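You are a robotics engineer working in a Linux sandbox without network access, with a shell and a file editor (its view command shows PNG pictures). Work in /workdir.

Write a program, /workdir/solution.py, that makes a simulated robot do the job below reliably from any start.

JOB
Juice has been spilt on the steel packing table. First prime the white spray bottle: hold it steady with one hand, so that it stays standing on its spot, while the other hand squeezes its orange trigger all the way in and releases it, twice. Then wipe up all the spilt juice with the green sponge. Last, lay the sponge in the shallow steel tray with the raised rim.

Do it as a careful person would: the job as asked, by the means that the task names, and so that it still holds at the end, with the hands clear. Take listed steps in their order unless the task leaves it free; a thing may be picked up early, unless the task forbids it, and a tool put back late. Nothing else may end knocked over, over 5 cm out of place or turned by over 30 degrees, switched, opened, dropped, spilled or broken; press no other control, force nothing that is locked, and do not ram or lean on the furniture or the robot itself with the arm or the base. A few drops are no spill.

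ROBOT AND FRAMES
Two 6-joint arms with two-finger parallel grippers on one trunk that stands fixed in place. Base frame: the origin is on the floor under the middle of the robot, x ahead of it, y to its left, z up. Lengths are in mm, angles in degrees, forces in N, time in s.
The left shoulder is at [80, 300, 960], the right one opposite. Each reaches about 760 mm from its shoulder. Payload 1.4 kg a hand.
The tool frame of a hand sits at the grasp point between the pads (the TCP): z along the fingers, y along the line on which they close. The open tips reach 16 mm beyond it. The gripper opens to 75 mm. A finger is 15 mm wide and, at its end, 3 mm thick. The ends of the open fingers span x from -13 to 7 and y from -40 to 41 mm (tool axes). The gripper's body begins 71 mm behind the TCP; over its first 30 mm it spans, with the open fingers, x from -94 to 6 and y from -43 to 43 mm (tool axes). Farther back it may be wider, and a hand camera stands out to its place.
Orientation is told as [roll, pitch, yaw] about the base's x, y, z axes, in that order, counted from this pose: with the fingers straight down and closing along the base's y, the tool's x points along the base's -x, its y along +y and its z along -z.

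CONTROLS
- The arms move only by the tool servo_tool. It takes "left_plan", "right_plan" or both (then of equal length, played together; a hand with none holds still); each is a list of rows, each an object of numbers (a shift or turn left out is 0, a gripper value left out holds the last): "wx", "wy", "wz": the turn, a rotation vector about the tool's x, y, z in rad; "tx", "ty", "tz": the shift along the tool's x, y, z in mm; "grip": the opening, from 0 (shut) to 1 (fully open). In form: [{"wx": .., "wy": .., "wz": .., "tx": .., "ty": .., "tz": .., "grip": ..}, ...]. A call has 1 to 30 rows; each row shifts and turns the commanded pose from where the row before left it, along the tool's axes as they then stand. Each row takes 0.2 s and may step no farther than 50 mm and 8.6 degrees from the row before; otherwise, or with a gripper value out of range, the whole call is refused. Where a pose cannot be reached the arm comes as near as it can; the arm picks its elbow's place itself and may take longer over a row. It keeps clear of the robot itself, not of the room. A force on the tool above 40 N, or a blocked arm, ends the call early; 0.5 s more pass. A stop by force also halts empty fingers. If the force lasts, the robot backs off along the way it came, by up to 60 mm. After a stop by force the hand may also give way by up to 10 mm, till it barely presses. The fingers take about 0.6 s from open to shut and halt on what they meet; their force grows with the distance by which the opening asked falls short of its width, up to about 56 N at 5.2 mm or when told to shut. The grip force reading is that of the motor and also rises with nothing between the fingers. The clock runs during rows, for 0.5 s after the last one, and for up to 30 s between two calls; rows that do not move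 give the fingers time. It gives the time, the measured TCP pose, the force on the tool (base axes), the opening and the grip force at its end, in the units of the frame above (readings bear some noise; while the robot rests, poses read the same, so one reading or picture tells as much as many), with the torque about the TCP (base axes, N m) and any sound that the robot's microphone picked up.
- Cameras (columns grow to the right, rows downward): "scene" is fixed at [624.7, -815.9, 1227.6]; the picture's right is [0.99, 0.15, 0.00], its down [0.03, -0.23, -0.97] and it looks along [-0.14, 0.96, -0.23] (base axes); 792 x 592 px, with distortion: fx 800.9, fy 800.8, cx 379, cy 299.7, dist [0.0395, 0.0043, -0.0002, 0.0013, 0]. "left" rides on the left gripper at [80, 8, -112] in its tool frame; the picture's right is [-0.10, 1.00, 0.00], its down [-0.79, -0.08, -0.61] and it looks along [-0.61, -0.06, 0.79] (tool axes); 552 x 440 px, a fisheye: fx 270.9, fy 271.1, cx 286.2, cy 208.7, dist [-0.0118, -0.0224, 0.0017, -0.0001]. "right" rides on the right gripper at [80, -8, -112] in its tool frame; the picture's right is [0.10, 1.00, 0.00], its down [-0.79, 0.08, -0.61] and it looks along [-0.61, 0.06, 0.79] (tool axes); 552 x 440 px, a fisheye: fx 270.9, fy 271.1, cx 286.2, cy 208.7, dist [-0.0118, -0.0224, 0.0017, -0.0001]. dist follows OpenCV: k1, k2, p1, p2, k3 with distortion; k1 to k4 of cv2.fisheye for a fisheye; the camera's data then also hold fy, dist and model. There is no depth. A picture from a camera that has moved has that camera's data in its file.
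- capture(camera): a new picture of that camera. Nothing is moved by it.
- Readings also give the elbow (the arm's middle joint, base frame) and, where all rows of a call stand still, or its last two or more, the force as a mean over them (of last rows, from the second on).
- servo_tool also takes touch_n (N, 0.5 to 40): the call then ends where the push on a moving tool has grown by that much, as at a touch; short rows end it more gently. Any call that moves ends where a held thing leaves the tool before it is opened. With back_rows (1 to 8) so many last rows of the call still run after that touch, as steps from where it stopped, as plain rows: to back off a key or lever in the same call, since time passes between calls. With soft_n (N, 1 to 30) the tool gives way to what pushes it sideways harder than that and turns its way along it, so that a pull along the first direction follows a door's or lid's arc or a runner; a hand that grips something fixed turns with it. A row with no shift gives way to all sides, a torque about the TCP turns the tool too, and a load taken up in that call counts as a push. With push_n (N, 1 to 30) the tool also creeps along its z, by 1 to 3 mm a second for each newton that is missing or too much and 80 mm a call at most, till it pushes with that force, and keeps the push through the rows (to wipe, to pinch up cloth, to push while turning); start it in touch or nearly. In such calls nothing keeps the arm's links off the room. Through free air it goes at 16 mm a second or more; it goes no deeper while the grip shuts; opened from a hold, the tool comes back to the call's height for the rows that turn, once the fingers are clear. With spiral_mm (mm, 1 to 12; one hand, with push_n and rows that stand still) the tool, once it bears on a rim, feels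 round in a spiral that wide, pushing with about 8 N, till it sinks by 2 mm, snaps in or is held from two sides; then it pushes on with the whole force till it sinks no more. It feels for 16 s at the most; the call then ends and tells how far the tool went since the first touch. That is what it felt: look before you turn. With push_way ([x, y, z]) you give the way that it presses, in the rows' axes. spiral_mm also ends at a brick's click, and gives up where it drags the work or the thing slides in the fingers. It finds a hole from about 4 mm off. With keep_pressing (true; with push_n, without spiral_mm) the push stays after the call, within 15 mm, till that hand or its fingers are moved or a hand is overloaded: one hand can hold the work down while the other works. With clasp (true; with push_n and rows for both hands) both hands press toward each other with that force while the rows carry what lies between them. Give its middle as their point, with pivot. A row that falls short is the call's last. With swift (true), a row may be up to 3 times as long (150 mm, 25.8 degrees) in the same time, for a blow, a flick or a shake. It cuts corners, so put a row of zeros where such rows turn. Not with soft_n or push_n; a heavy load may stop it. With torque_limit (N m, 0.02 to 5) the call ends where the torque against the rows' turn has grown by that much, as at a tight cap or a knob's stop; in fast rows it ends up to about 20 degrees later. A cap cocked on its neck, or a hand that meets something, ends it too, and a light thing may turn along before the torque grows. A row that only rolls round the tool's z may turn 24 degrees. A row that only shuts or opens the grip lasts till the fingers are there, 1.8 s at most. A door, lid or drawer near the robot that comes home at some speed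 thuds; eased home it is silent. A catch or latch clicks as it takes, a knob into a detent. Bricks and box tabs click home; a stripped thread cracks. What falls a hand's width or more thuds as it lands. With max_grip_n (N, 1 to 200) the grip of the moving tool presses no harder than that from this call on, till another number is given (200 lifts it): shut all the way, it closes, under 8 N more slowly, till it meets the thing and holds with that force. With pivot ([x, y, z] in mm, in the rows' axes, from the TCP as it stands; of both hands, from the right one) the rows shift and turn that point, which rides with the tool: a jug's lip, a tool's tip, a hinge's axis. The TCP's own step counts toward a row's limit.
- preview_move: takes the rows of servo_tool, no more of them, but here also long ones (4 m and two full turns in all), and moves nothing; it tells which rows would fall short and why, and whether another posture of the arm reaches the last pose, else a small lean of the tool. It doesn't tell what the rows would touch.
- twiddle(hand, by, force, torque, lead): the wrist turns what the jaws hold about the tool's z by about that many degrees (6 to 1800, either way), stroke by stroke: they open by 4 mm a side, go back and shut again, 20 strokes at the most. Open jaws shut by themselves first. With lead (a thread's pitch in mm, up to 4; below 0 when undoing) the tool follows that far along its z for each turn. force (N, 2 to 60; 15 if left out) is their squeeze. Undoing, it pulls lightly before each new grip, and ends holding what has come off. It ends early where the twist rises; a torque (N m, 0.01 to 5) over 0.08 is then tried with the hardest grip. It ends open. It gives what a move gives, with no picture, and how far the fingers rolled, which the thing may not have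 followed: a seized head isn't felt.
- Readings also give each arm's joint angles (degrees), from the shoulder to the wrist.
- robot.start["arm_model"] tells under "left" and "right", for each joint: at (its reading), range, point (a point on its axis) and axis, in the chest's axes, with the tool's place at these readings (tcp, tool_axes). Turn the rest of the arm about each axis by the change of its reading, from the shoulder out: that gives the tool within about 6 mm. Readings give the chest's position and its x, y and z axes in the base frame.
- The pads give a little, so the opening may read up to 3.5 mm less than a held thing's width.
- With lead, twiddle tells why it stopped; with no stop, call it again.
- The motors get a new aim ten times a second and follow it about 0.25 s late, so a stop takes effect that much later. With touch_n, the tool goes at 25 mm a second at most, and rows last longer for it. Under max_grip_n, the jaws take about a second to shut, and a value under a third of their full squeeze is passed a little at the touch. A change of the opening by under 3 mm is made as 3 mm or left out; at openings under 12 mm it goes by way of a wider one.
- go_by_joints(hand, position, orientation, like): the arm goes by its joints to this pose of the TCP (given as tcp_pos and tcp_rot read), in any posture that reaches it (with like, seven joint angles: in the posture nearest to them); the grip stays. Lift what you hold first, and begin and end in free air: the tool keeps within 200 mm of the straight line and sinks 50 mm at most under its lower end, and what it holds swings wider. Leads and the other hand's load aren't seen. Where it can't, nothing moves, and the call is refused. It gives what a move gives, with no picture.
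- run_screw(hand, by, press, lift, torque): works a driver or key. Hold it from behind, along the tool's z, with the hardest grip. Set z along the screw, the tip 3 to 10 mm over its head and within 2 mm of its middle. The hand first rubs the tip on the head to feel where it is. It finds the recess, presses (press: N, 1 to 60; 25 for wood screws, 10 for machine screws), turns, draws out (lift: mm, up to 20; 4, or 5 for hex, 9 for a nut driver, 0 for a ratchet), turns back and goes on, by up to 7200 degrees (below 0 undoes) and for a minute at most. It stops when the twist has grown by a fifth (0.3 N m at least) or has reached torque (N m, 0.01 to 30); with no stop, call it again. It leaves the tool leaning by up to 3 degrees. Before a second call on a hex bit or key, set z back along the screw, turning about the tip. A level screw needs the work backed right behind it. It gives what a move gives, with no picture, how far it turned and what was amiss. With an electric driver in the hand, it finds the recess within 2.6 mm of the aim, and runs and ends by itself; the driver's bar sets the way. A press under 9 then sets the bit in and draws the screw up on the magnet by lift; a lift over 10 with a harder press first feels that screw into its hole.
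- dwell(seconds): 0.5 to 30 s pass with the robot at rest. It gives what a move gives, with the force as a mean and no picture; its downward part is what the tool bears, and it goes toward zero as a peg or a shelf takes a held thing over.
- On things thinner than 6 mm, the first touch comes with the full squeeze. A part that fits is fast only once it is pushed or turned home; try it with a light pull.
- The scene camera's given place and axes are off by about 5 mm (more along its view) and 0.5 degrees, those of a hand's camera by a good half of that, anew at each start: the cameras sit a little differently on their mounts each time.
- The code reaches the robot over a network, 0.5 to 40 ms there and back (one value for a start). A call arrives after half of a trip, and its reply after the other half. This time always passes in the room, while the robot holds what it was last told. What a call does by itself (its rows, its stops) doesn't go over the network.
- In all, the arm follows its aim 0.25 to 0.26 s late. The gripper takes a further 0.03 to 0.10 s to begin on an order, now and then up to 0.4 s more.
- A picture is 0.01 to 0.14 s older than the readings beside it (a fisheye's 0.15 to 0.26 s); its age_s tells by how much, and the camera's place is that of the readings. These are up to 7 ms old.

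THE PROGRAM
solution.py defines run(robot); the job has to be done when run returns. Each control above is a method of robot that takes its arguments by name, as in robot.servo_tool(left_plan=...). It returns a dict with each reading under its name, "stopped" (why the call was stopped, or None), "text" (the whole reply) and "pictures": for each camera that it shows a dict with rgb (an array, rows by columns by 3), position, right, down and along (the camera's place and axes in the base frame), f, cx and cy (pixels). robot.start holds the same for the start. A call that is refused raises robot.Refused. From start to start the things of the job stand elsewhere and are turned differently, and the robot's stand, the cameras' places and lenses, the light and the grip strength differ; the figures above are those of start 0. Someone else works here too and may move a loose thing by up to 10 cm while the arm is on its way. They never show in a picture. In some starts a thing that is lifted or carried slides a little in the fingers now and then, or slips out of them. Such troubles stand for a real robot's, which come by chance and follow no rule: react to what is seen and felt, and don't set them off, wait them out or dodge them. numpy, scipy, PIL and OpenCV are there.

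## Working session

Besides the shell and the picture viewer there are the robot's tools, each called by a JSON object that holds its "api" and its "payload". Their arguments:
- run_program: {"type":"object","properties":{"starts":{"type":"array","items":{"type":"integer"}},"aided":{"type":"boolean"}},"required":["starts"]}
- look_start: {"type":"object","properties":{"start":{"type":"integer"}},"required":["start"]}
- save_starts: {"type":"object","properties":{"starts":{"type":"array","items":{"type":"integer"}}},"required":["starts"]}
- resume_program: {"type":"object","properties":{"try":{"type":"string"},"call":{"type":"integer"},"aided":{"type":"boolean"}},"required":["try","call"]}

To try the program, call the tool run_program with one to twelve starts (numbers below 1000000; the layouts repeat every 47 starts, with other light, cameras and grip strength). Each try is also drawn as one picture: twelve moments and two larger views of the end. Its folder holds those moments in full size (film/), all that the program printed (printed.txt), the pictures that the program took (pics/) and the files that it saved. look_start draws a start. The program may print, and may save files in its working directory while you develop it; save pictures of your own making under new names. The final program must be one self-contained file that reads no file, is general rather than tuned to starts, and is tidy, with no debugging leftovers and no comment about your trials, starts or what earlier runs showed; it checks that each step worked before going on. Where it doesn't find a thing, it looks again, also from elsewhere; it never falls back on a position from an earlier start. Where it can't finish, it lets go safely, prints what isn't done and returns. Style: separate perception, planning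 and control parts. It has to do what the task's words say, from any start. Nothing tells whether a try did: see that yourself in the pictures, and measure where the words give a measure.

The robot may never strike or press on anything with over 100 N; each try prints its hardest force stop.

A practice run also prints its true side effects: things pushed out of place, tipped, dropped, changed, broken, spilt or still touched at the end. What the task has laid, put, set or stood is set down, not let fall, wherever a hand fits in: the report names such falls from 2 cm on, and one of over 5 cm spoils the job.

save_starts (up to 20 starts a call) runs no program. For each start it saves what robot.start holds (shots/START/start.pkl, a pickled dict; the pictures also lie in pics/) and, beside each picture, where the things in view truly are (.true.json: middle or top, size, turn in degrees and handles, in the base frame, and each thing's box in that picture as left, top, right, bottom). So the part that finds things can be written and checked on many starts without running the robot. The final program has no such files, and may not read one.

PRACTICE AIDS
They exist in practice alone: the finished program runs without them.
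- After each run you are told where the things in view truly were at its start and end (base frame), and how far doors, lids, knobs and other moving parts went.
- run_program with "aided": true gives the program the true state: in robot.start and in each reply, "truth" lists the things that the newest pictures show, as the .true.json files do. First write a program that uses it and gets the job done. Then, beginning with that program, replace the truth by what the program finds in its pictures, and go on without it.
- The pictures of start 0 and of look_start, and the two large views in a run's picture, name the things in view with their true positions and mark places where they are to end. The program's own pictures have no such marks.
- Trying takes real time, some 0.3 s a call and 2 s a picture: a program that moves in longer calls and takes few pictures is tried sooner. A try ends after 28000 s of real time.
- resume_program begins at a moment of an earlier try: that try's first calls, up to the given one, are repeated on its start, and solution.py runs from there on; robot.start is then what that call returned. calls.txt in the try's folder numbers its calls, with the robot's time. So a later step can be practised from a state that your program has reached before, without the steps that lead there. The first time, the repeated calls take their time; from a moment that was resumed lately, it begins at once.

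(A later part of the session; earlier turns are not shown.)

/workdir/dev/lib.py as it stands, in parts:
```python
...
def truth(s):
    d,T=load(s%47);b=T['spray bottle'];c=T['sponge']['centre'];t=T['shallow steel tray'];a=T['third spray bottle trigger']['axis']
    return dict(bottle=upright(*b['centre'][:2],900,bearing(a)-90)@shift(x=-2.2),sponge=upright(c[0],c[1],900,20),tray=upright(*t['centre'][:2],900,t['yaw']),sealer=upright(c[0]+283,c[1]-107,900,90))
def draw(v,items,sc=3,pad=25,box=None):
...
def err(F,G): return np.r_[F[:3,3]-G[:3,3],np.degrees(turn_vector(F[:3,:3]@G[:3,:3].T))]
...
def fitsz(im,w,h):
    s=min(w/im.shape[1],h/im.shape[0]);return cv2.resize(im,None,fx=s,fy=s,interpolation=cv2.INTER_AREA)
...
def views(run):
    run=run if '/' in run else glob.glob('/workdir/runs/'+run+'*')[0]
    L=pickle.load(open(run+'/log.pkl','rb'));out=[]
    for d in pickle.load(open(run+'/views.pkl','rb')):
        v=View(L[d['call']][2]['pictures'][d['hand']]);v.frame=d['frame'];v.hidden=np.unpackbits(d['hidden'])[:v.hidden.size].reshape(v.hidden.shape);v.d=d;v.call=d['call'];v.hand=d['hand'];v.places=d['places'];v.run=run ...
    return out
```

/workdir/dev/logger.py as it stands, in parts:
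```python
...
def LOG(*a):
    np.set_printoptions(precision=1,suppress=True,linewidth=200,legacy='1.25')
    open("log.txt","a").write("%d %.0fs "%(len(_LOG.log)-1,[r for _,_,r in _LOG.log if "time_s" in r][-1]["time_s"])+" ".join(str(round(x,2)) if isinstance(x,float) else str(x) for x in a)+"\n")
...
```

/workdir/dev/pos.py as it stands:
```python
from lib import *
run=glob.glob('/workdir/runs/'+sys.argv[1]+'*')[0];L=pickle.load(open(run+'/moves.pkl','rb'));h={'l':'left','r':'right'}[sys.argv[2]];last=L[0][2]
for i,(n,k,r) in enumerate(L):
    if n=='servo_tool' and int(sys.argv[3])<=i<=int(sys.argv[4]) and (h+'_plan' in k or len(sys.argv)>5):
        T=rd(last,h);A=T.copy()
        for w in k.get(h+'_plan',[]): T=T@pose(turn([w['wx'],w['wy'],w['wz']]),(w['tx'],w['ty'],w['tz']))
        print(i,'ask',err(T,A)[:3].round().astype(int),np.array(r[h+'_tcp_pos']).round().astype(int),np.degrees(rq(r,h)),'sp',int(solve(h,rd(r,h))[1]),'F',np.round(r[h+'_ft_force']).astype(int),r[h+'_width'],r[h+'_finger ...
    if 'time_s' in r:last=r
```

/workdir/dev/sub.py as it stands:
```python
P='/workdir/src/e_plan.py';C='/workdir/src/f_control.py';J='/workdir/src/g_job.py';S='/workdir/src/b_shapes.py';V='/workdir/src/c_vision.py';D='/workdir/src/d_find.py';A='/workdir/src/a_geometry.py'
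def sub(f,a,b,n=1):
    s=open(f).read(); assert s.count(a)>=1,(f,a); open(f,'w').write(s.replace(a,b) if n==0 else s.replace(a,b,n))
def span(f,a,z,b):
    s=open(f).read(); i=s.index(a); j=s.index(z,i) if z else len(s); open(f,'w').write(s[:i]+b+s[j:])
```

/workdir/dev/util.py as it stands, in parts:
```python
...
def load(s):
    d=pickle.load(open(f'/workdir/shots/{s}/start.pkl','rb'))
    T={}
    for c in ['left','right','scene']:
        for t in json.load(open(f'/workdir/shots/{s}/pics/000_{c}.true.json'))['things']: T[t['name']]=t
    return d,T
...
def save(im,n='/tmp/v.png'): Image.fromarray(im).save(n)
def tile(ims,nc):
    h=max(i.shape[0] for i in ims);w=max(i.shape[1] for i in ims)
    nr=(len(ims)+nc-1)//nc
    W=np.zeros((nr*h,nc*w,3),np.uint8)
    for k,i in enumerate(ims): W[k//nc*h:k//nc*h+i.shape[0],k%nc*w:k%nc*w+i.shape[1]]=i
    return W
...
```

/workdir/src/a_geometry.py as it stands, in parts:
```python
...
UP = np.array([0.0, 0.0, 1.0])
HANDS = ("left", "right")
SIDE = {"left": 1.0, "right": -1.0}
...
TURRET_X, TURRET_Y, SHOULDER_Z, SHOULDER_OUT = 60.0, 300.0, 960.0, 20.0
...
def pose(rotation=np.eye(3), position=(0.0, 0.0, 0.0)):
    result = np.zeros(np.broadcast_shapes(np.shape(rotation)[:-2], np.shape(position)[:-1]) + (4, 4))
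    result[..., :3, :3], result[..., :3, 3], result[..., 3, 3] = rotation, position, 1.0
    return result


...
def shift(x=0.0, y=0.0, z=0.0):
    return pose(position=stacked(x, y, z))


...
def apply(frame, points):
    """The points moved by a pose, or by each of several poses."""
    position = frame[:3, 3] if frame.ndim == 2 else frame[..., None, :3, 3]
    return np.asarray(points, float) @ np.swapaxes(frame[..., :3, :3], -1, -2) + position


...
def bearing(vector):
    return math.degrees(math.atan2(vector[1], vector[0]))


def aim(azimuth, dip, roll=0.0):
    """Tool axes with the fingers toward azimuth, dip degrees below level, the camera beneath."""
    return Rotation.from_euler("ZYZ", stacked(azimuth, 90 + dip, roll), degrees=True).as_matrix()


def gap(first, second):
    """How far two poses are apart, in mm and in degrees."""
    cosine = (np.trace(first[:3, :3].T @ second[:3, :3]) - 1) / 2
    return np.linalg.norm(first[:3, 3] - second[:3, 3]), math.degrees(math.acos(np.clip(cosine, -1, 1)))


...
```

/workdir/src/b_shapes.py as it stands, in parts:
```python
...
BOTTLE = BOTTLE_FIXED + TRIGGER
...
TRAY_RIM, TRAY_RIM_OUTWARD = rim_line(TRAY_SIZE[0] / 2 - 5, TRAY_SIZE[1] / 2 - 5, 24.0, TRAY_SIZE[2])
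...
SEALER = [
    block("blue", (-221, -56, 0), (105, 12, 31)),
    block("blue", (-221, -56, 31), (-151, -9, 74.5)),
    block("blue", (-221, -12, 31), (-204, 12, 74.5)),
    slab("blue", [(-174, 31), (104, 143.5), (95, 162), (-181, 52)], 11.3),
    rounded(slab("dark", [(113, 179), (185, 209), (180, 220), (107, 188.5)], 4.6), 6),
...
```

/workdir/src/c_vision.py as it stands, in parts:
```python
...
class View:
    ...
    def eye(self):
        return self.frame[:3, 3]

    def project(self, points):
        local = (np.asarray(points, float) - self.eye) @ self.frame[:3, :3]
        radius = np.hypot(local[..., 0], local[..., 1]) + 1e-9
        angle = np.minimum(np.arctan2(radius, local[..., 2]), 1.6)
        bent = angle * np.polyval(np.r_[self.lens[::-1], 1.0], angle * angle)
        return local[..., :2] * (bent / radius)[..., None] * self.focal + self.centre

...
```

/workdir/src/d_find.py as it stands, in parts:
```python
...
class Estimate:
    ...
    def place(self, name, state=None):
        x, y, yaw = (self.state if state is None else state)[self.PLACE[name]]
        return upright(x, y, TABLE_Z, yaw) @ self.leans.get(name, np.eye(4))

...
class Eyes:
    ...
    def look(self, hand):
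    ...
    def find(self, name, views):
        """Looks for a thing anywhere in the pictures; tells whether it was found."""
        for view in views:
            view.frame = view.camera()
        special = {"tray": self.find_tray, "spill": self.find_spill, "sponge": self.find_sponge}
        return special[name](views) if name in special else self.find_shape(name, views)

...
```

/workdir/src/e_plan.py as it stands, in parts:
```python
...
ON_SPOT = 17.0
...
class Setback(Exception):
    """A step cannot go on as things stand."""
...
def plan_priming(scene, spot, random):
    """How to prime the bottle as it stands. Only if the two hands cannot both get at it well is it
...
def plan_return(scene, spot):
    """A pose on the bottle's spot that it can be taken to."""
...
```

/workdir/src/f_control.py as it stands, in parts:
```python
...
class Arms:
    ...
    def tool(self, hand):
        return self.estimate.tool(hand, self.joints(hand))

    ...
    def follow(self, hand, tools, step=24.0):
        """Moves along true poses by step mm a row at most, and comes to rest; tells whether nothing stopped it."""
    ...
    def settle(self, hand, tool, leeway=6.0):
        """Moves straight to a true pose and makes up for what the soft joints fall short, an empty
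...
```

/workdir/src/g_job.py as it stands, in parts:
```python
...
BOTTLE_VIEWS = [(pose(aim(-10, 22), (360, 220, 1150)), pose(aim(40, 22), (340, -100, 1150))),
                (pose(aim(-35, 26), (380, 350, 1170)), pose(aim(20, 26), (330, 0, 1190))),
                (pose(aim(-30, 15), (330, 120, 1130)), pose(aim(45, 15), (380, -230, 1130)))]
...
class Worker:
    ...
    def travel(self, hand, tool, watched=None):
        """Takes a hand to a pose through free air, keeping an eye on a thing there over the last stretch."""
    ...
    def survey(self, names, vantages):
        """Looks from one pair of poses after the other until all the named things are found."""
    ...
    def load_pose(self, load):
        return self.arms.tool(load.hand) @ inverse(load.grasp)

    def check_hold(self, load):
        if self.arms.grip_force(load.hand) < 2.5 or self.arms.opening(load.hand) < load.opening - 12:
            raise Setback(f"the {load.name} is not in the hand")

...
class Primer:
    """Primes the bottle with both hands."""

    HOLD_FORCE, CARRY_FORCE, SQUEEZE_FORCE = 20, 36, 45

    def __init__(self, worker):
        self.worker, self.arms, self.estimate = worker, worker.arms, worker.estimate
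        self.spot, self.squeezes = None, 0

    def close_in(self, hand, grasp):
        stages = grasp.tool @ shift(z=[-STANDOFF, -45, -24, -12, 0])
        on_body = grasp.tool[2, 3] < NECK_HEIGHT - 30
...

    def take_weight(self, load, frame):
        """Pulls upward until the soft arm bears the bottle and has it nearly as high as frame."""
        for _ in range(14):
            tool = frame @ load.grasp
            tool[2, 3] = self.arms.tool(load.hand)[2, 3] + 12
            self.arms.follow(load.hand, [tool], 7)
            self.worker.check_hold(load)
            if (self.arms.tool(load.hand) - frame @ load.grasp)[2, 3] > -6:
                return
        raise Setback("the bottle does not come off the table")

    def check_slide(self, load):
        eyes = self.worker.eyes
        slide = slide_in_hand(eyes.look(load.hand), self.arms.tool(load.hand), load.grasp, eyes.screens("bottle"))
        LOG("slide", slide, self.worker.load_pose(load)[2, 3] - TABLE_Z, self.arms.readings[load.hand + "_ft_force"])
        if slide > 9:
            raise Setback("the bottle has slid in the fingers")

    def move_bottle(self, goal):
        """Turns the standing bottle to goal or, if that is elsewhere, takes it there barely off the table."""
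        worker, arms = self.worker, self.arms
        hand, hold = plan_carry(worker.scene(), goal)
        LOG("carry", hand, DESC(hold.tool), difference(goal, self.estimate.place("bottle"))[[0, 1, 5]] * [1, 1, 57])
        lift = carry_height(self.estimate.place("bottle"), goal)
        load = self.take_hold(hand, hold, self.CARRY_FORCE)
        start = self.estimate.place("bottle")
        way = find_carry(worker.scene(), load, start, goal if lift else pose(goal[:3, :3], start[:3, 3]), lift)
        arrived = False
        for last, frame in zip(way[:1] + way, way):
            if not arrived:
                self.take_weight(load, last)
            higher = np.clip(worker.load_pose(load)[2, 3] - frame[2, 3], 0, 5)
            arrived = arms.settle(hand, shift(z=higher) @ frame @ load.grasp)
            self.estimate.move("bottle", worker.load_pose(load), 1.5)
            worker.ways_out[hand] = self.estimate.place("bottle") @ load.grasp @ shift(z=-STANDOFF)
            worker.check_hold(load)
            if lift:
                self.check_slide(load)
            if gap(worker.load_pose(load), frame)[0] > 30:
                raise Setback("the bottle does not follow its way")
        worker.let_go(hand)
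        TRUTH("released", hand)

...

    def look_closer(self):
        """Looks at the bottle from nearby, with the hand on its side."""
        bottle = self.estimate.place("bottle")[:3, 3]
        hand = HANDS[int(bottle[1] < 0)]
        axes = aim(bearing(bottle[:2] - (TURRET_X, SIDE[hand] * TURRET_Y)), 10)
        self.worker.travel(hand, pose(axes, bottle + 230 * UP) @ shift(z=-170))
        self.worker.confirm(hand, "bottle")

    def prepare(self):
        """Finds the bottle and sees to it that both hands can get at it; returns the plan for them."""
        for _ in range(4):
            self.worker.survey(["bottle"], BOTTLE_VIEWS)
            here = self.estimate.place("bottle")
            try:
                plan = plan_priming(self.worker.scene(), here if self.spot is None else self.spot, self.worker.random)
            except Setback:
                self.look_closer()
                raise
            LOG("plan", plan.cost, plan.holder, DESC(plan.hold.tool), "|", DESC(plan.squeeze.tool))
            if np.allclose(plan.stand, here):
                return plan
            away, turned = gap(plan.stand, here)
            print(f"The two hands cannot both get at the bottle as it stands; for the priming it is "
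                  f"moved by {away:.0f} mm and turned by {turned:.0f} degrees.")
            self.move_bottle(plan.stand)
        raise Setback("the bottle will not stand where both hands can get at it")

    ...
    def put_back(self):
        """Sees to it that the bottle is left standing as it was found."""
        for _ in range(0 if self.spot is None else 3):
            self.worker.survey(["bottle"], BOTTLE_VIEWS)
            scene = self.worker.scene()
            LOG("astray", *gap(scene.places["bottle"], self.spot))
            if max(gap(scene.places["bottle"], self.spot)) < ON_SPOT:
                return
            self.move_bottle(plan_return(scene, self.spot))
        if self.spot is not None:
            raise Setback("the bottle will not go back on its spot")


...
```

{"api": "run_program", "payload": {"starts": [333,330,324,323], "aided": true}}

```text
start 333: the program ran to its end; ended at 278 s after 190 calls; force stops 0; side effects: none; picture: runs/028_start333/film.png
truly, at the start (base frame, mm): spray bottle middle [545.0, 195.0, 1035.0], turned 112.0 degrees; third spray bottle trigger middle [558.0, 161.0, 1125.0], turned to -0.0 degrees (shut 0.0, open 20.0); sponge middle [430.0, 180.0, 915.0]; shallow steel tray middle [568.0, -160.0, 911.0], turned 136.0 degrees; label scale print button middle [517.0, -471.0, 919.0], slid to -0.0 (shut 0.0, open 3.0); label scale tare button middle [517.0, -505.0, 919.0], slid to -0.0 (shut 0.0, open 3.0); label scale middle [627.0, -413.0, 909.0], turned -90.0 degrees; label scale pan middle [651.0, -413.0, 929.0], slid to 0.2 (shut 0.0, open 9.0); rye loaf middle [460.0, -683.0, 937.0], turned 20.0 degrees
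truly, at the end (base frame, mm): spray bottle middle [545.0, 195.0, 1035.0], turned 112.0 degrees; third spray bottle trigger middle [559.0, 161.0, 1125.0], turned to -0.0 degrees (shut 0.0, open 20.0); sponge middle [553.0, -135.0, 919.0]; shallow steel tray middle [568.0, -160.0, 911.0], turned 136.0 degrees; bag sealer bar middle [713.0, 73.0, 1019.0], turned to 22.0 degrees (shut 0.0, open 22.0); label scale print button middle [517.0, -471.0, 919.0], slid to -0.0 (shut 0.0, open 3.0); label scale middle [627.0, -413.0, 909.0], turned -90.0 degrees; label scale tare button middle [517.0, -505.0, 919.0], slid to -0.0 (shut 0.0, open 3.0); label scale pan middle [651.0, -413.0, 929.0], slid to 0.2 (shut 0.0, open 9.0)
truly, parts that move: third spray bottle trigger turns from 0 (shut) to 20 (open) degrees: -0 at the start, -0 to 20 on the way, -0 at the end; label scale print button slides from 0 (shut) to 3 (open) mm: -0 at the start, -0 to -0 on the way, -0 at the end; label scale tare button slides from 0 (shut) to 3 (open) mm: -0 at the start, -0 to -0 on the way, -0 at the end; label scale pan slides from 0 (shut) to 9 (open) mm: 0.2 at the start, 0.2 to 0.2 on the way, 0.2 at the end; bag sealer bar turns from 0 (shut) to 22 (open) degrees: 22 at the start, 22 to 22 on the way, 22 at the end
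Done.
cpu 60.4 calls 191

start 330: the program ran to its end; ended at 560 s after 406 calls; force stops 0; side effects: none; picture: runs/028_start330/film.png
truly, at the start (base frame, mm): spray bottle middle [821.0, 216.0, 1035.0], turned -172.0 degrees; third spray bottle trigger middle [858.0, 222.0, 1125.0], turned to -0.0 degrees (shut 0.0, open 20.0); sponge middle [480.0, 130.0, 915.0]; shallow steel tray middle [549.0, -190.0, 911.0], turned 176.0 degrees; label scale print button middle [606.0, -488.0, 919.0], slid to -0.0 (shut 0.0, open 3.0); label scale tare button middle [606.0, -522.0, 919.0], slid to -0.0 (shut 0.0, open 3.0); label scale middle [716.0, -430.0, 909.0], turned -90.0 degrees
truly, at the end (base frame, mm): spray bottle middle [802.0, 216.0, 1035.0], turned -174.0 degrees; third spray bottle trigger middle [839.0, 220.0, 1125.0], turned to -0.0 degrees (shut 0.0, open 20.0); sponge middle [551.0, -190.0, 919.0]; shallow steel tray middle [549.0, -190.0, 911.0], turned 177.0 degrees; bag sealer bar middle [763.0, 23.0, 1019.0], turned to 21.9 degrees (shut 0.0, open 22.0); label scale print button middle [606.0, -488.0, 919.0], slid to -0.0 (shut 0.0, open 3.0)
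truly, parts that move: third spray bottle trigger turns from 0 (shut) to 20 (open) degrees: -0 at the start, -0 to 20 on the way, -0 at the end; label scale print button slides from 0 (shut) to 3 (open) mm: -0 at the start, -0 to -0 on the way, -0 at the end; label scale tare button slides from 0 (shut) to 3 (open) mm: -0 at the start, -0 to -0 on the way, -0 at the end; bag sealer bar turns from 0 (shut) to 22 (open) degrees: 22 at the start, 21.9 to 22 on the way, 21.9 at the end; stopcock turns from 90 (shut) to 0 (open) degrees: 0 at the start, 0 to 0 on the way, 0 at the end; label scale pan slides from 0 (shut) to 9 (open) mm: 0.2 at the start, 0.2 to 0.2 on the way, 0.2 at the end
priming the bottle: the bottle has moved
priming the bottle: the bottle has moved
The two hands cannot both get at the bottle as it stands; for the priming it is moved by 163 mm and turned by 30 degrees.
leaving the bottle on its spot: the bottle is not in the hand
Done.
cpu 129.4 calls 407

start 324: the program ran to its end; ended at 564 s after 422 calls; force stops 0; side effects: none; picture: runs/028_start324/film.png
truly, at the start (base frame, mm): spray bottle middle [821.0, 183.0, 1035.0], turned 179.0 degrees; third spray bottle trigger middle [857.0, 182.0, 1125.0], turned to -0.0 degrees (shut 0.0, open 20.0); sponge middle [480.0, 130.0, 915.0]; shallow steel tray middle [618.0, -201.0, 911.0], turned -2.0 degrees; label scale print button middle [596.0, -488.0, 919.0], slid to -0.0 (shut 0.0, open 3.0); label scale tare button middle [596.0, -522.0, 919.0], slid to -0.0 (shut 0.0, open 3.0); label scale middle [706.0, -430.0, 909.0], turned -90.0 degrees; label scale pan middle [730.0, -430.0, 929.0], slid to 0.2 (shut 0.0, open 9.0)
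truly, at the end (base frame, mm): spray bottle middle [816.0, 186.0, 1035.0], turned 179.0 degrees; third spray bottle trigger middle [852.0, 186.0, 1125.0], turned to -0.0 degrees (shut 0.0, open 20.0); sponge middle [618.0, -196.0, 919.0]; shallow steel tray middle [618.0, -201.0, 911.0], turned -2.0 degrees; bag sealer bar middle [763.0, 23.0, 1019.0], turned to 22.0 degrees (shut 0.0, open 22.0); label scale print button middle [596.0, -488.0, 919.0], slid to -0.0 (shut 0.0, open 3.0)
truly, parts that move: third spray bottle trigger turns from 0 (shut) to 20 (open) degrees: -0 at the start, -0 to 20 on the way, -0 at the end; label scale print button slides from 0 (shut) to 3 (open) mm: -0 at the start, -0 to -0 on the way, -0 at the end; label scale tare button slides from 0 (shut) to 3 (open) mm: -0 at the start, -0 to -0 on the way, -0 at the end; label scale pan slides from 0 (shut) to 9 (open) mm: 0.2 at the start, 0.2 to 0.2 on the way, 0.2 at the end; bag sealer bar turns from 0 (shut) to 22 (open) degrees: 22 at the start, 22 to 22 on the way, 22 at the end; stopcock turns from 90 (shut) to 0 (open) degrees: 0 at the start, 0 to 0 on the way, 0 at the end
The two hands cannot both get at the bottle as it stands; for the priming it is moved by 165 mm and turned by 30 degrees.
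leaving the bottle on its spot: the bottle has slid in the fingers
Done.
cpu 127.8 calls 423

start 323: the program ran to its end; ended at 431 s after 331 calls; force stops 0; side effects: none; picture: runs/028_start323/film.png
truly, at the start (base frame, mm): spray bottle middle [712.0, 262.0, 1035.0], turned -27.0 degrees; third spray bottle trigger middle [679.0, 279.0, 1125.0], turned to -0.0 degrees (shut 0.0, open 20.0); sponge middle [480.0, 180.0, 915.0]; shallow steel tray middle [569.0, -125.0, 911.0], turned 171.0 degrees; label scale print button middle [542.0, -438.0, 919.0], slid to -0.0 (shut 0.0, open 3.0); label scale tare button middle [542.0, -472.0, 919.0], slid to -0.0 (shut 0.0, open 3.0); label scale middle [652.0, -380.0, 909.0], turned -90.0 degrees; label scale pan middle [676.0, -380.0, 929.0], slid to 0.2 (shut 0.0, open 9.0); rye loaf middle [485.0, -650.0, 937.0], turned 20.0 degrees
truly, at the end (base frame, mm): spray bottle middle [701.0, 256.0, 1035.0], turned -36.0 degrees; third spray bottle trigger middle [671.0, 277.0, 1125.0], turned to -0.0 degrees (shut 0.0, open 20.0); sponge middle [572.0, -121.0, 919.0]; shallow steel tray middle [569.0, -125.0, 911.0], turned 171.0 degrees; label scale print button middle [542.0, -438.0, 919.0], slid to -0.0 (shut 0.0, open 3.0); label scale tare button middle [542.0, -472.0, 919.0], slid to -0.0 (shut 0.0, open 3.0); label scale middle [652.0, -380.0, 909.0], turned -90.0 degrees; label scale pan middle [676.0, -380.0, 929.0], slid to 0.2 (shut 0.0, open 9.0); bag sealer bar middle [763.0, 73.0, 1019.0], turned to 22.0 degrees (shut 0.0, open 22.0)
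truly, parts that move: third spray bottle trigger turns from 0 (shut) to 20 (open) degrees: -0 at the start, -0 to 20 on the way, -0 at the end; label scale print button slides from 0 (shut) to 3 (open) mm: -0 at the start, -0 to -0 on the way, -0 at the end; label scale tare button slides from 0 (shut) to 3 (open) mm: -0 at the start, -0 to -0 on the way, -0 at the end; label scale pan slides from 0 (shut) to 9 (open) mm: 0.2 at the start, 0.2 to 0.2 on the way, 0.2 at the end; bag sealer bar turns from 0 (shut) to 22 (open) degrees: 22 at the start, 22 to 22 on the way, 22 at the end; stopcock turns from 90 (shut) to 0 (open) degrees: 0 at the start, 0 to 0 on the way, 0 at the end
The two hands cannot both get at the bottle as it stands; for the priming it is moved by 113 mm and turned by 0 degrees.
Done.
cpu 88.8 calls 332
```

```bash
cd /workdir/dev && export OMP_NUM_THREADS=1 OPENBLAS_NUM_THREADS=1; grep -v "track sealer" ../runs/028_start330/log.txt | sed -n '4,/sponge grasp/p' | awk '!/track bottle/ || NR<12' | cut -c1-150; echo; grep -v "track " ../runs/028_start324/log.txt | sed -n '4,/sponge grasp/p' | cut -c1-130
```

```text
6 8s spill 1350 [534. -56. 900.] [632.  10. 900.]
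10 19s find bottle [0.61, 0.57]
12 38s track bottle 0.36 117 [ -5.9 -15.1   1.4   0.1  -0.    2.1]
12 38s find bottle [0.78]
12 38s SETBACK priming the bottle the bottle has moved
15 44s find bottle [0.62, 0.51]
17 59s track bottle 0.36 123 [ -1.  -15.2   1.9   0.1  -0.1   2.1]
17 59s find bottle [0.77]
17 59s SETBACK priming the bottle the bottle has moved
20 64s find bottle [0.68, 0.56]
20 64s plan 1.88 right az0 dip0 r0 z135 | az-97 dip-8 r0 z198
20 64s carry left az-15 dip-16 r0 z252 [-160.   -32.    29.8]
46 97s hold 24.8 24.0 29.9
63 114s slide -0.81 14.34 [11.2, -1.6, -6.8]
66 117s slide -0.72 14.91 [12.4, -1.4, -4.9]
68 120s slide -0.58 15.28 [6.2, -0.3, -6.8]
71 124s slide -0.63 18.82 [12.1, -1.1, -7.0]
73 127s slide -1.2 18.12 [11.4, -0.5, -5.9]
75 130s slide -1.9 19.85 [10.5, -0.7, -5.8]
77 132s slide -1.54 20.65 [10.1, -0.2, -6.6]
79 135s slide -0.27 21.55 [7.8, 0.0, -6.5]
82 140s slide -0.58 25.0 [-3.1, 0.3, -5.9]
86 145s slide 3.78 22.55 [-7.3, 2.3, -8.8]
89 147s slide 3.71 23.87 [7.2, -3.3, -7.0]
91 149s slide 3.69 22.49 [8.1, -2.9, -7.1]
94 152s slide 3.78 21.51 [-9.3, 5.7, -9.7]
96 156s TRUTH lowered bottle [ 662.  181. 1037.] yaw -142.0 tilt 3 foot 899.0 trig -0.0
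100 162s TRUTH released [ 656.  177. 1035.] yaw -142.0 tilt 0 foot 900.0 trig -0.0
104 169s find bottle [0.87, 0.69]
104 169s plan 1.86 right az0 dip0 r0 z135 | az-97 dip-8 r0 z198
136 204s hold 41.53 44.5 19.4
139 210s squeeze az-97 dip-8 r0 z198
168 236s servo stop left stopped in row 1 (left hand): the held thing left the tool; the commanded pose is now the measured one []
170 238s servo stop left stopped in row 1 (left hand): the held thing left the tool; the commanded pose is now the measured one []
171 239s squeezed 64.9 51.0 48.2
172 239s TRUTH squeezed [ 657.  176. 1035.] yaw -142.0 tilt 0 foot 900.0 trig 20.0
179 246s servo stop left stopped in row 1 (left hand): the held thing left the tool; the commanded pose is now the measured one []
180 247s servo stop left stopped in row 1 (left hand): the held thing left the tool; the commanded pose is now the measured one []
181 248s squeezed 64.9 51.0 43.6
182 248s TRUTH squeezed [ 657.  177. 1035.] yaw -142.0 tilt 0 foot 900.0 trig 20.0
190 260s TRUTH lowered bottle [ 656.  177. 1035.] yaw -142.0 tilt 0 foot 900.0 trig -0.0
197 270s find bottle [0.87, 0.6]
197 270s astray 167.37 30.62
197 270s carry left az-5 dip-16 r0 z252 [163.2  37.2 -30.5]
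222 300s hold 24.8 24.2 30.0
230 309s servo stop left stopped in row 3 (left hand): the arm was blocked; the commanded pose is now the measured one []
230 309s SETBACK leaving the bottle on its spot the bottle is not in the hand
231 310s servo stop left stopped in row 1 (left hand): the held thing left the tool; the commanded pose is now the measured one []
232 310s TRUTH lowered bottle [ 654.  180. 1035.] yaw -145.0 tilt 0 foot 900.0 trig -0.0
239 321s find bottle [0.88, 0.69]
239 321s astray 168.23 27.38
239 321s carry left az-5 dip-16 r0 z252 [164.7  34.3 -27.2]
265 353s hold 24.8 24.5 29.5
275 362s slide -0.09 15.88 [-1.9, -0.3, -11.1]
278 365s slide 0.2 15.6 [0.1, -0.2, -8.7]
281 368s slide 5.37 15.61 [-6.7, 2.3, -8.3]
283 369s slide 5.32 16.2 [-6.9, 2.9, -9.7]
285 371s slide 5.35 16.67 [-7.5, 1.9, -9.5]
287 372s slide 5.43 16.47 [-7.2, 1.6, -9.2]
289 374s slide 5.62 14.78 [-8.3, 1.6, -8.7]
291 375s slide 5.35 15.98 [-8.6, 2.4, -10.1]
293 377s slide 5.38 15.27 [-11.1, 2.8, -10.9]
296 380s slide 5.78 13.56 [7.9, -0.6, -5.9]
298 382s slide 5.08 16.0 [-9.3, 2.5, -10.4]
307 391s slide 5.33 15.08 [-6.9, 2.3, -9.5]
309 397s TRUTH lowered bottle [ 811.  216. 1037.] yaw -174.0 tilt 4 foot 898.0 trig -0.0
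313 402s TRUTH released [ 802.  216. 1035.] yaw -174.0 tilt 0 foot 900.0 trig -0.0
317 409s find bottle [0.67, 0.6]
317 409s astray 14.98 4.25
321 418s find sponge [1.0, 1.0]
321 418s tray 0.37973568 [ 551.  -187.9] -6.0 least 0.3
321 418s inspect [1555, 1451] [1.0, 1.0] 0
321 418s sponge grasp right [  0.7   0.   -0.7 -13.    0.   22.8]

6 9s spill 1270 [532. -54. 900.] [628.  10. 900.]
10 20s find bottle [0.77, 0.37]
10 20s plan 1.61 right az0 dip0 r0 z135 | az-97 dip-8 r0 z198
10 20s carry left az0 dip-16 r0 z252 [-160.   -40.    29.8]
43 63s hold 24.8 24.0 34.8
59 78s slide -0.11 11.09 [-5.2, 1.9, -11.2]
62 82s slide 0.57 19.33 [-9.8, 1.9, -11.7]
64 84s slide -0.65 16.57 [-0.3, 0.3, -8.9]
66 87s slide -0.2 20.01 [12.1, -3.1, -6.0]
68 90s slide -0.21 18.73 [9.5, -2.2, -6.4]
71 94s slide -0.05 20.03 [3.3, -0.5, -7.5]
73 97s slide 0.05 21.15 [8.8, -0.7, -5.6]
75 100s slide -0.05 21.06 [8.9, -0.9, -6.1]
79 106s slide 0.21 24.77 [-7.2, 2.9, -9.1]
82 110s slide 2.2 22.56 [4.5, -1.0, -6.6]
85 114s slide -0.64 25.08 [8.3, -3.5, -7.4]
87 117s slide -0.18 21.27 [11.8, -6.8, -6.3]
90 120s slide -0.41 18.66 [-6.0, 4.5, -9.2]
92 122s slide -0.21 16.39 [-7.0, 4.8, -9.7]
94 123s slide 0.17 15.68 [5.3, -2.4, -6.2]
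95 126s servo stop left stopped in row 3 (left hand): the held thing left the tool; the commanded pose is now the measured one []
96 126s TRUTH lowered bottle [ 674.  152. 1035.] yaw -150.0 tilt 0 foot 900.0 trig -0.0
100 132s TRUTH released [ 674.  152. 1035.] yaw -150.0 tilt 0 foot 900.0 trig -0.0
104 138s find bottle [0.86, 0.78]
104 138s plan 2.01 right az0 dip0 r0 z135 | az-97 dip-8 r0 z198
131 169s hold 41.53 46.2 16.0
134 174s squeeze az-97 dip-8 r0 z198
157 195s servo stop left stopped in row 1 (left hand): the held thing left the tool; the commanded pose is now the measured one []
158 196s servo stop left stopped in row 1 (left hand): the held thing left the tool; the commanded pose is now the measured one []
160 198s squeezed 64.9 52.5 40.8
161 198s TRUTH squeezed [ 675.  152. 1035.] yaw -150.0 tilt 0 foot 900.0 trig 20.0
170 207s servo stop left stopped in row 1 (left hand): the held thing left the tool; the commanded pose is now the measured one []
172 209s squeezed 64.9 52.2 38.9
173 209s TRUTH squeezed [ 675.  152. 1035.] yaw -150.0 tilt 0 foot 900.0 trig 20.0
181 222s TRUTH lowered bottle [ 674.  152. 1035.] yaw -150.0 tilt 0 foot 900.0 trig -0.0
188 232s find bottle [0.87, 0.85]
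188 232s astray 152.1 31.29
188 232s carry left az0 dip-16 r0 z252 [148.2  34.3 -39.1]
219 267s hold 24.8 24.0 34.0
229 276s slide -0.58 17.2 [-1.7, 0.2, -10.1]
232 280s slide 6.91 19.66 [-4.9, 3.8, -7.4]
235 284s slide 7.85 15.69 [9.6, -5.0, -7.6]
237 286s slide 6.52 18.3 [14.4, -9.4, -6.3]
241 289s slide 6.66 19.27 [-6.3, 4.3, -9.7]
246 294s slide 6.68 21.36 [-5.0, 2.5, -9.0]
248 297s slide 15.08 23.03 [11.9, -3.6, -6.0]
248 297s SETBACK leaving the bottle on its spot the bottle has slid in the fingers
250 304s TRUTH lowered bottle [ 727.  237. 1037.] yaw -175.0 tilt 3 foot 899.0 trig -0.0
257 314s find bottle [0.84, 0.84]
257 314s astray 111.62 5.16
257 314s carry left az-5 dip-16 r0 z252 [108.5 -48.6  -5.1]
280 342s hold 24.8 24.0 34.1
293 354s slide 0.02 15.34 [-2.3, 0.6, -8.7]
296 358s slide -1.65 16.3 [2.6, 0.0, -10.2]
299 362s slide -1.52 15.66 [-8.4, 1.1, -9.4]
301 364s slide -0.59 15.16 [-8.8, 0.5, -9.0]
303 367s slide -0.72 15.23 [-10.6, 1.2, -10.9]
305 370s slide -0.71 16.81 [-11.0, 1.9, -10.5]
307 373s slide -1.93 15.82 [-11.6, 2.5, -10.6]
309 376s slide 0.0 19.22 [-3.0, 2.3, -6.8]
317 385s slide 0.0 38.89 [-8.3, 1.5, -9.5]
324 392s slide 1.52 12.08 [-1.1, -0.6, -10.5]
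326 400s TRUTH lowered bottle [ 819.  186. 1036.] yaw 179.0 tilt 1 foot 899.0 trig -0.0
330 405s TRUTH released [ 816.  186. 1035.] yaw 179.0 tilt 0 foot 900.0 trig -0.0
334 412s find bottle [0.78, 0.45]
334 412s astray 4.29 1.68
338 421s find sponge [1.0, 1.0]
338 421s tray 0.39161664 [ 610. -200.] -2.0 least 0.3
338 421s inspect [1515, 1400] [1.0, 1.0] 0
338 421s sponge grasp right [  0.7   0.   -0.7 -13.    0.   22.8]
```

```bash
cd /workdir/dev && export OMP_NUM_THREADS=1 OPENBLAS_NUM_THREADS=1; ls -la ../runs/028_start330 | head; python3 - <<'E'
from lib import *
V=views('028_start330');G=truth(330);ims=[]
for i,v in enumerate(V[2:11],2):
    print(v.call,v.hand,int(np.linalg.norm(v.eye[:2]-G['bottle'][:2,3])),{n:err(v.places[n],G[n])[[0,1,5]].round().tolist() for n in('bottle','sealer') if n in v.places},np.degrees(v.d['state'][:6]))
for i,j in ((2,4),(3,4),(4,4),(4,5)):
    ims.append(fitsz(draw(V[i],[(BOTTLE,V[j].places['bottle']),(SEALER,V[j].places['sealer'])],4),450,700))
save(tile(ims,4))
E
```

```text
total 92640
drwxr-xr-x   4 agent agent     4096 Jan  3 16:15 .
drwxr-xr-x 125 agent agent     4096 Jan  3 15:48 ..
-rw-r--r--   1 agent agent     8828 Jan  1  1970 calls.txt
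drwxr-xr-x   2 agent agent     4096 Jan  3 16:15 film
-rw-r--r--   1 agent agent  1454915 Jan  1  1970 film.png
-rw-r--r--   1 agent agent 88651523 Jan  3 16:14 log.pkl
-rw-r--r--   1 agent agent    10851 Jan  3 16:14 log.txt
-rw-r--r--   1 agent agent  1178923 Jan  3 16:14 moves.pkl
drwxr-xr-x   2 agent agent    12288 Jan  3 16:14 pics
9 left 587 {'sealer': [2.0, -5.0, 0.0]} [ 0.6 -0.8  1.5 -1.7  0.8 -0.2]
10 right 704 {'sealer': [3.0, -7.0, 0.0]} [ 0.7 -0.7  1.5 -1.7  0.9 -0.1]
12 left 256 {'bottle': [34.0, 10.0, -23.0], 'sealer': [3.0, -4.0, 0.0]} [ 0.7 -0.6  1.3 -1.5  0.8 -0.3]
14 left 588 {'bottle': [4.0, -5.0, -0.0], 'sealer': [3.0, -4.0, 0.0]} [ 0.7 -0.6  1.4 -1.7  0.8 -0.3]
15 right 701 {'bottle': [4.0, -5.0, -0.0], 'sealer': [3.0, -4.0, 0.0]} [ 0.7 -0.5  1.4 -1.7  0.8 -0.3]
17 left 259 {'bottle': [31.0, 10.0, -22.0], 'sealer': [3.0, -3.0, 0.0]} [ 0.8 -0.5  1.2 -1.6  0.8 -0.3]
19 left 586 {'bottle': [21.0, -8.0, 2.0], 'sealer': [4.0, -3.0, 0.0]} [ 0.8 -0.4  1.3 -1.8  0.9 -0.3]
20 right 700 {'bottle': [21.0, -8.0, 2.0], 'sealer': [4.0, -3.0, 0.0]} [ 0.8 -0.4  1.3 -1.8  0.9 -0.3]
23 left 359 {'bottle': [10.0, -5.0, 1.0], 'sealer': [5.0, -2.0, 0.0]} [ 0.6 -0.3  1.2 -1.8  0.7 -0.4]
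```

View /tmp/v.png

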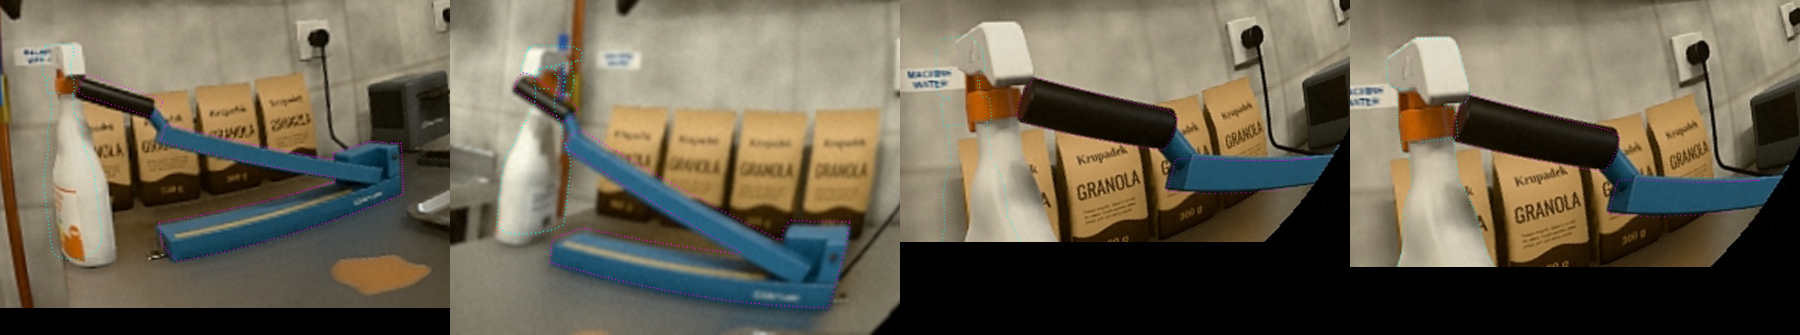

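```bash
cd /workdir/dev && export OMP_NUM_THREADS=1 OPENBLAS_NUM_THREADS=1; python3 - <<'E'
from sub import *
span(J,'    def look_closer(self','            LOG("plan"','''    def find_bottle(self):
        """Finds the bottle and, if it is far off, has a closer look at it with the hand on its side."""
        worker = self.worker
        views = worker.survey(["bottle"], BOTTLE_VIEWS)
        foot = self.estimate.place("bottle")[:3, 3]
        if min(math.dist(view.eye[:2], foot[:2]) for view in views) > 480:
            hand = HANDS[int(foot[1] < 0)]
            axes = aim(bearing(foot[:2] - (TURRET_X, SIDE[hand] * TURRET_Y)), 10)
            with suppress(Setback):
                worker.travel(hand, pose(axes, foot + 230 * UP) @ shift(z=-170))
                worker.eyes.find("bottle", [worker.eyes.look(hand)])
        return self.estimate.place("bottle")

    def prepare(self):
        """Finds the bottle and sees to it that both hands can get at it; returns the plan for them."""
        for _ in range(4):
            here = self.find_bottle()
            plan = plan_priming(self.worker.scene(), here if self.spot is None else self.spot, self.worker.random)
''')
span(J,'''            self.worker.survey(["bottle"], BOTTLE_VIEWS)
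            scene =''','        if self.spot is not None:','''            here = self.find_bottle()
            LOG("astray", *gap(here, self.spot))
            if max(gap(here, self.spot)) < ON_SPOT:
                return
            self.move_bottle(plan_return(self.worker.scene(), self.spot))
''')
span(J,'    def take_weight(self','    def check_slide','''    def take_weight(self, load, frame):
        """Pulls upward until the soft arm bears the bottle and has it nearly as high as frame."""
        goal = frame @ load.grasp
        for _ in range(15):
            lack = goal[2, 3] - self.arms.tool(load.hand)[2, 3]
            if lack < 6 and self.bears:
                return
''' if False else '''    def take_weight(self, load, frame):
        """Pulls upward until the soft arm bears the bottle and has it nearly as high as frame."""
        goal = frame @ load.grasp
        for _ in range(15):
            lack = goal[2, 3] - self.arms.tool(load.hand)[2, 3]
            if lack < 6:
                return
            self.arms.follow(load.hand, [shift(z=12 - lack) @ goal], 7)
            self.worker.check_hold(load)
        raise Setback("the bottle does not come off the table")

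''')
sub(J,'''        arrived = False
        for last, frame in zip(way[:1] + way, way):
            if not arrived:
                self.take_weight(load, last)
            higher = np.clip(worker.load_pose(load)[2, 3] - frame[2, 3], 0, 5)
            arrived = arms.settle(hand, shift(z=higher) @ frame @ load.grasp)
''','''        arms.follow(hand, [shift(z=12) @ arms.tool(hand)], 7)
        for last, frame in zip(way[:1] + way, way):
            self.take_weight(load, last)
            higher = np.clip(worker.load_pose(load)[2, 3] - frame[2, 3], 0, 5)
            arms.settle(hand, shift(z=higher) @ frame @ load.grasp)
''')
sub(J,'HOLD_FORCE, CARRY_FORCE, SQUEEZE_FORCE = 20, 36, 45','HOLD_FORCE, CARRY_FORCE, SQUEEZE_FORCE = 20, 45, 45')
E
sed -n '/def take_weight/,/def squeeze/p' ../src/g_job.py; grep -v "track sealer" ../runs/028_start333/log.txt | sed -n '/sponge grasp/,$p' | grep -n "sponge grasp\|held\|tray"; python3 pos.py 028_start333 l 150 185
```

```text
    def take_weight(self, load, frame):
        """Pulls upward until the soft arm bears the bottle and has it nearly as high as frame."""
        goal = frame @ load.grasp
        for _ in range(15):
            lack = goal[2, 3] - self.arms.tool(load.hand)[2, 3]
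            if lack < 6:
                return
            self.arms.follow(load.hand, [shift(z=12 - lack) @ goal], 7)
            self.worker.check_hold(load)
        raise Setback("the bottle does not come off the table")

    def check_slide(self, load):
        eyes = self.worker.eyes
        slide = slide_in_hand(eyes.look(load.hand), self.arms.tool(load.hand), load.grasp, eyes.screens("bottle"))
        LOG("slide", slide, self.worker.load_pose(load)[2, 3] - TABLE_Z, self.arms.readings[load.hand + "_ft_force"])
        if slide > 9:
            raise Setback("the bottle has slid in the fingers")

    def move_bottle(self, goal):
        """Turns the standing bottle to goal or, if that is elsewhere, takes it there barely off the table."""
        worker, arms = self.worker, self.arms
        hand, hold = plan_carry(worker.scene(), goal)
        LOG("carry", hand, DESC(hold.tool), difference(goal, self.estimate.place("bottle"))[[0, 1, 5]] * [1, 1, 57])
        lift = carry_height(self.estimate.place("bottle"), goal)
        load = self.take_hold(hand, hold, self.CARRY_FORCE)
        start = self.estimate.place("bottle")
        way = find_carry(worker.scene(), load, start, goal if lift else pose(goal[:3, :3], start[:3, 3]), lift)
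        arms.follow(hand, [shift(z=12) @ arms.tool(hand)], 7)
        for last, frame in zip(way[:1] + way, way):
            self.take_weight(load, last)
            higher = np.clip(worker.load_pose(load)[2, 3] - frame[2, 3], 0, 5)
            arms.settle(hand, shift(z=higher) @ frame @ load.grasp)
            self.estimate.move("bottle", worker.load_pose(load), 1.5)
            worker.ways_out[hand] = self.estimate.place("bottle") @ load.grasp @ shift(z=-STANDOFF)
            worker.check_hold(load)
            if lift:
                self.check_slide(load)
            if gap(worker.load_pose(load), frame)[0] > 30:
                raise Setback("the bottle does not follow its way")
        worker.let_go(hand)
        TRUTH("released", hand)

    def squeeze(self, hand, grasp):
1:102 136s sponge grasp left [ 0.5  0.  -0.8 -3.   0.  24.1]
5:117 160s sponge held 34.1 8.1
10:140 203s tray 0.44954208 [ 558.9 -166. ] 137.0 least 0.3
15:142 203s tray 0.46843266 [ 557.5 -166.6] 135.0 least 0.3
18:142 203s sponge grasp right [ 0.6  0.  -0.8 -3.   0.  23.5]
22:166 239s sponge held 33.3 7.7
23:171 250s tray 0.3218843 [ 542.4 -138.2] 128.0 least 0.30701277
24:176 256s tray 0.28663614 [ 561.9 -160.4] 136.0 least 0.35134375
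27:186 269s tray 0.43489432 [ 560.5 -162.7] 140.5 least 0.3
31:188 269s tray 0.41629246 [ 559.4 -162.8] 140.0 least 0.3
37:190 269s tray 0.43834758 [ 559.2 -166. ] 136.0 least 0.3
170 ask [  38 -198  -33] [ 371  147 1134] [ 20.3   1.7  71.3  73.2  70.  -31. ] sp 63 F [-2  1 -4] 74.9 0.1 
183 ask [1 2 3] [ 375  146 1136] [26.  -0.1 73.3 68.8 90.8  3.1] sp 67 F [4 0 3] 74.9 0.1 
```

```bash
cd /workdir/dev && export OMP_NUM_THREADS=1 OPENBLAS_NUM_THREADS=1; python3 - <<'E'
from lib import *
V=views('028_start333');G=truth(333);ims=[]
for i,v in enumerate(V):
    if v.call in(141,142,171,176):
        im=cv2.resize(v.rgb,None,fx=2,fy=2)
        for F,c in((G['tray'],(0,255,0)),(V[i+1].places['tray'],(255,0,0))):
            for x,y in v.project(apply(F,TRAY_RIM.reshape(-1,3)[::3])): cv2.circle(im,(int(2*x),int(2*y)),1,c,-1)
        ims.append(fitsz(im[::-1,::-1],800,640))
save(tile(ims,2))
E
```

```text
(no output)
```

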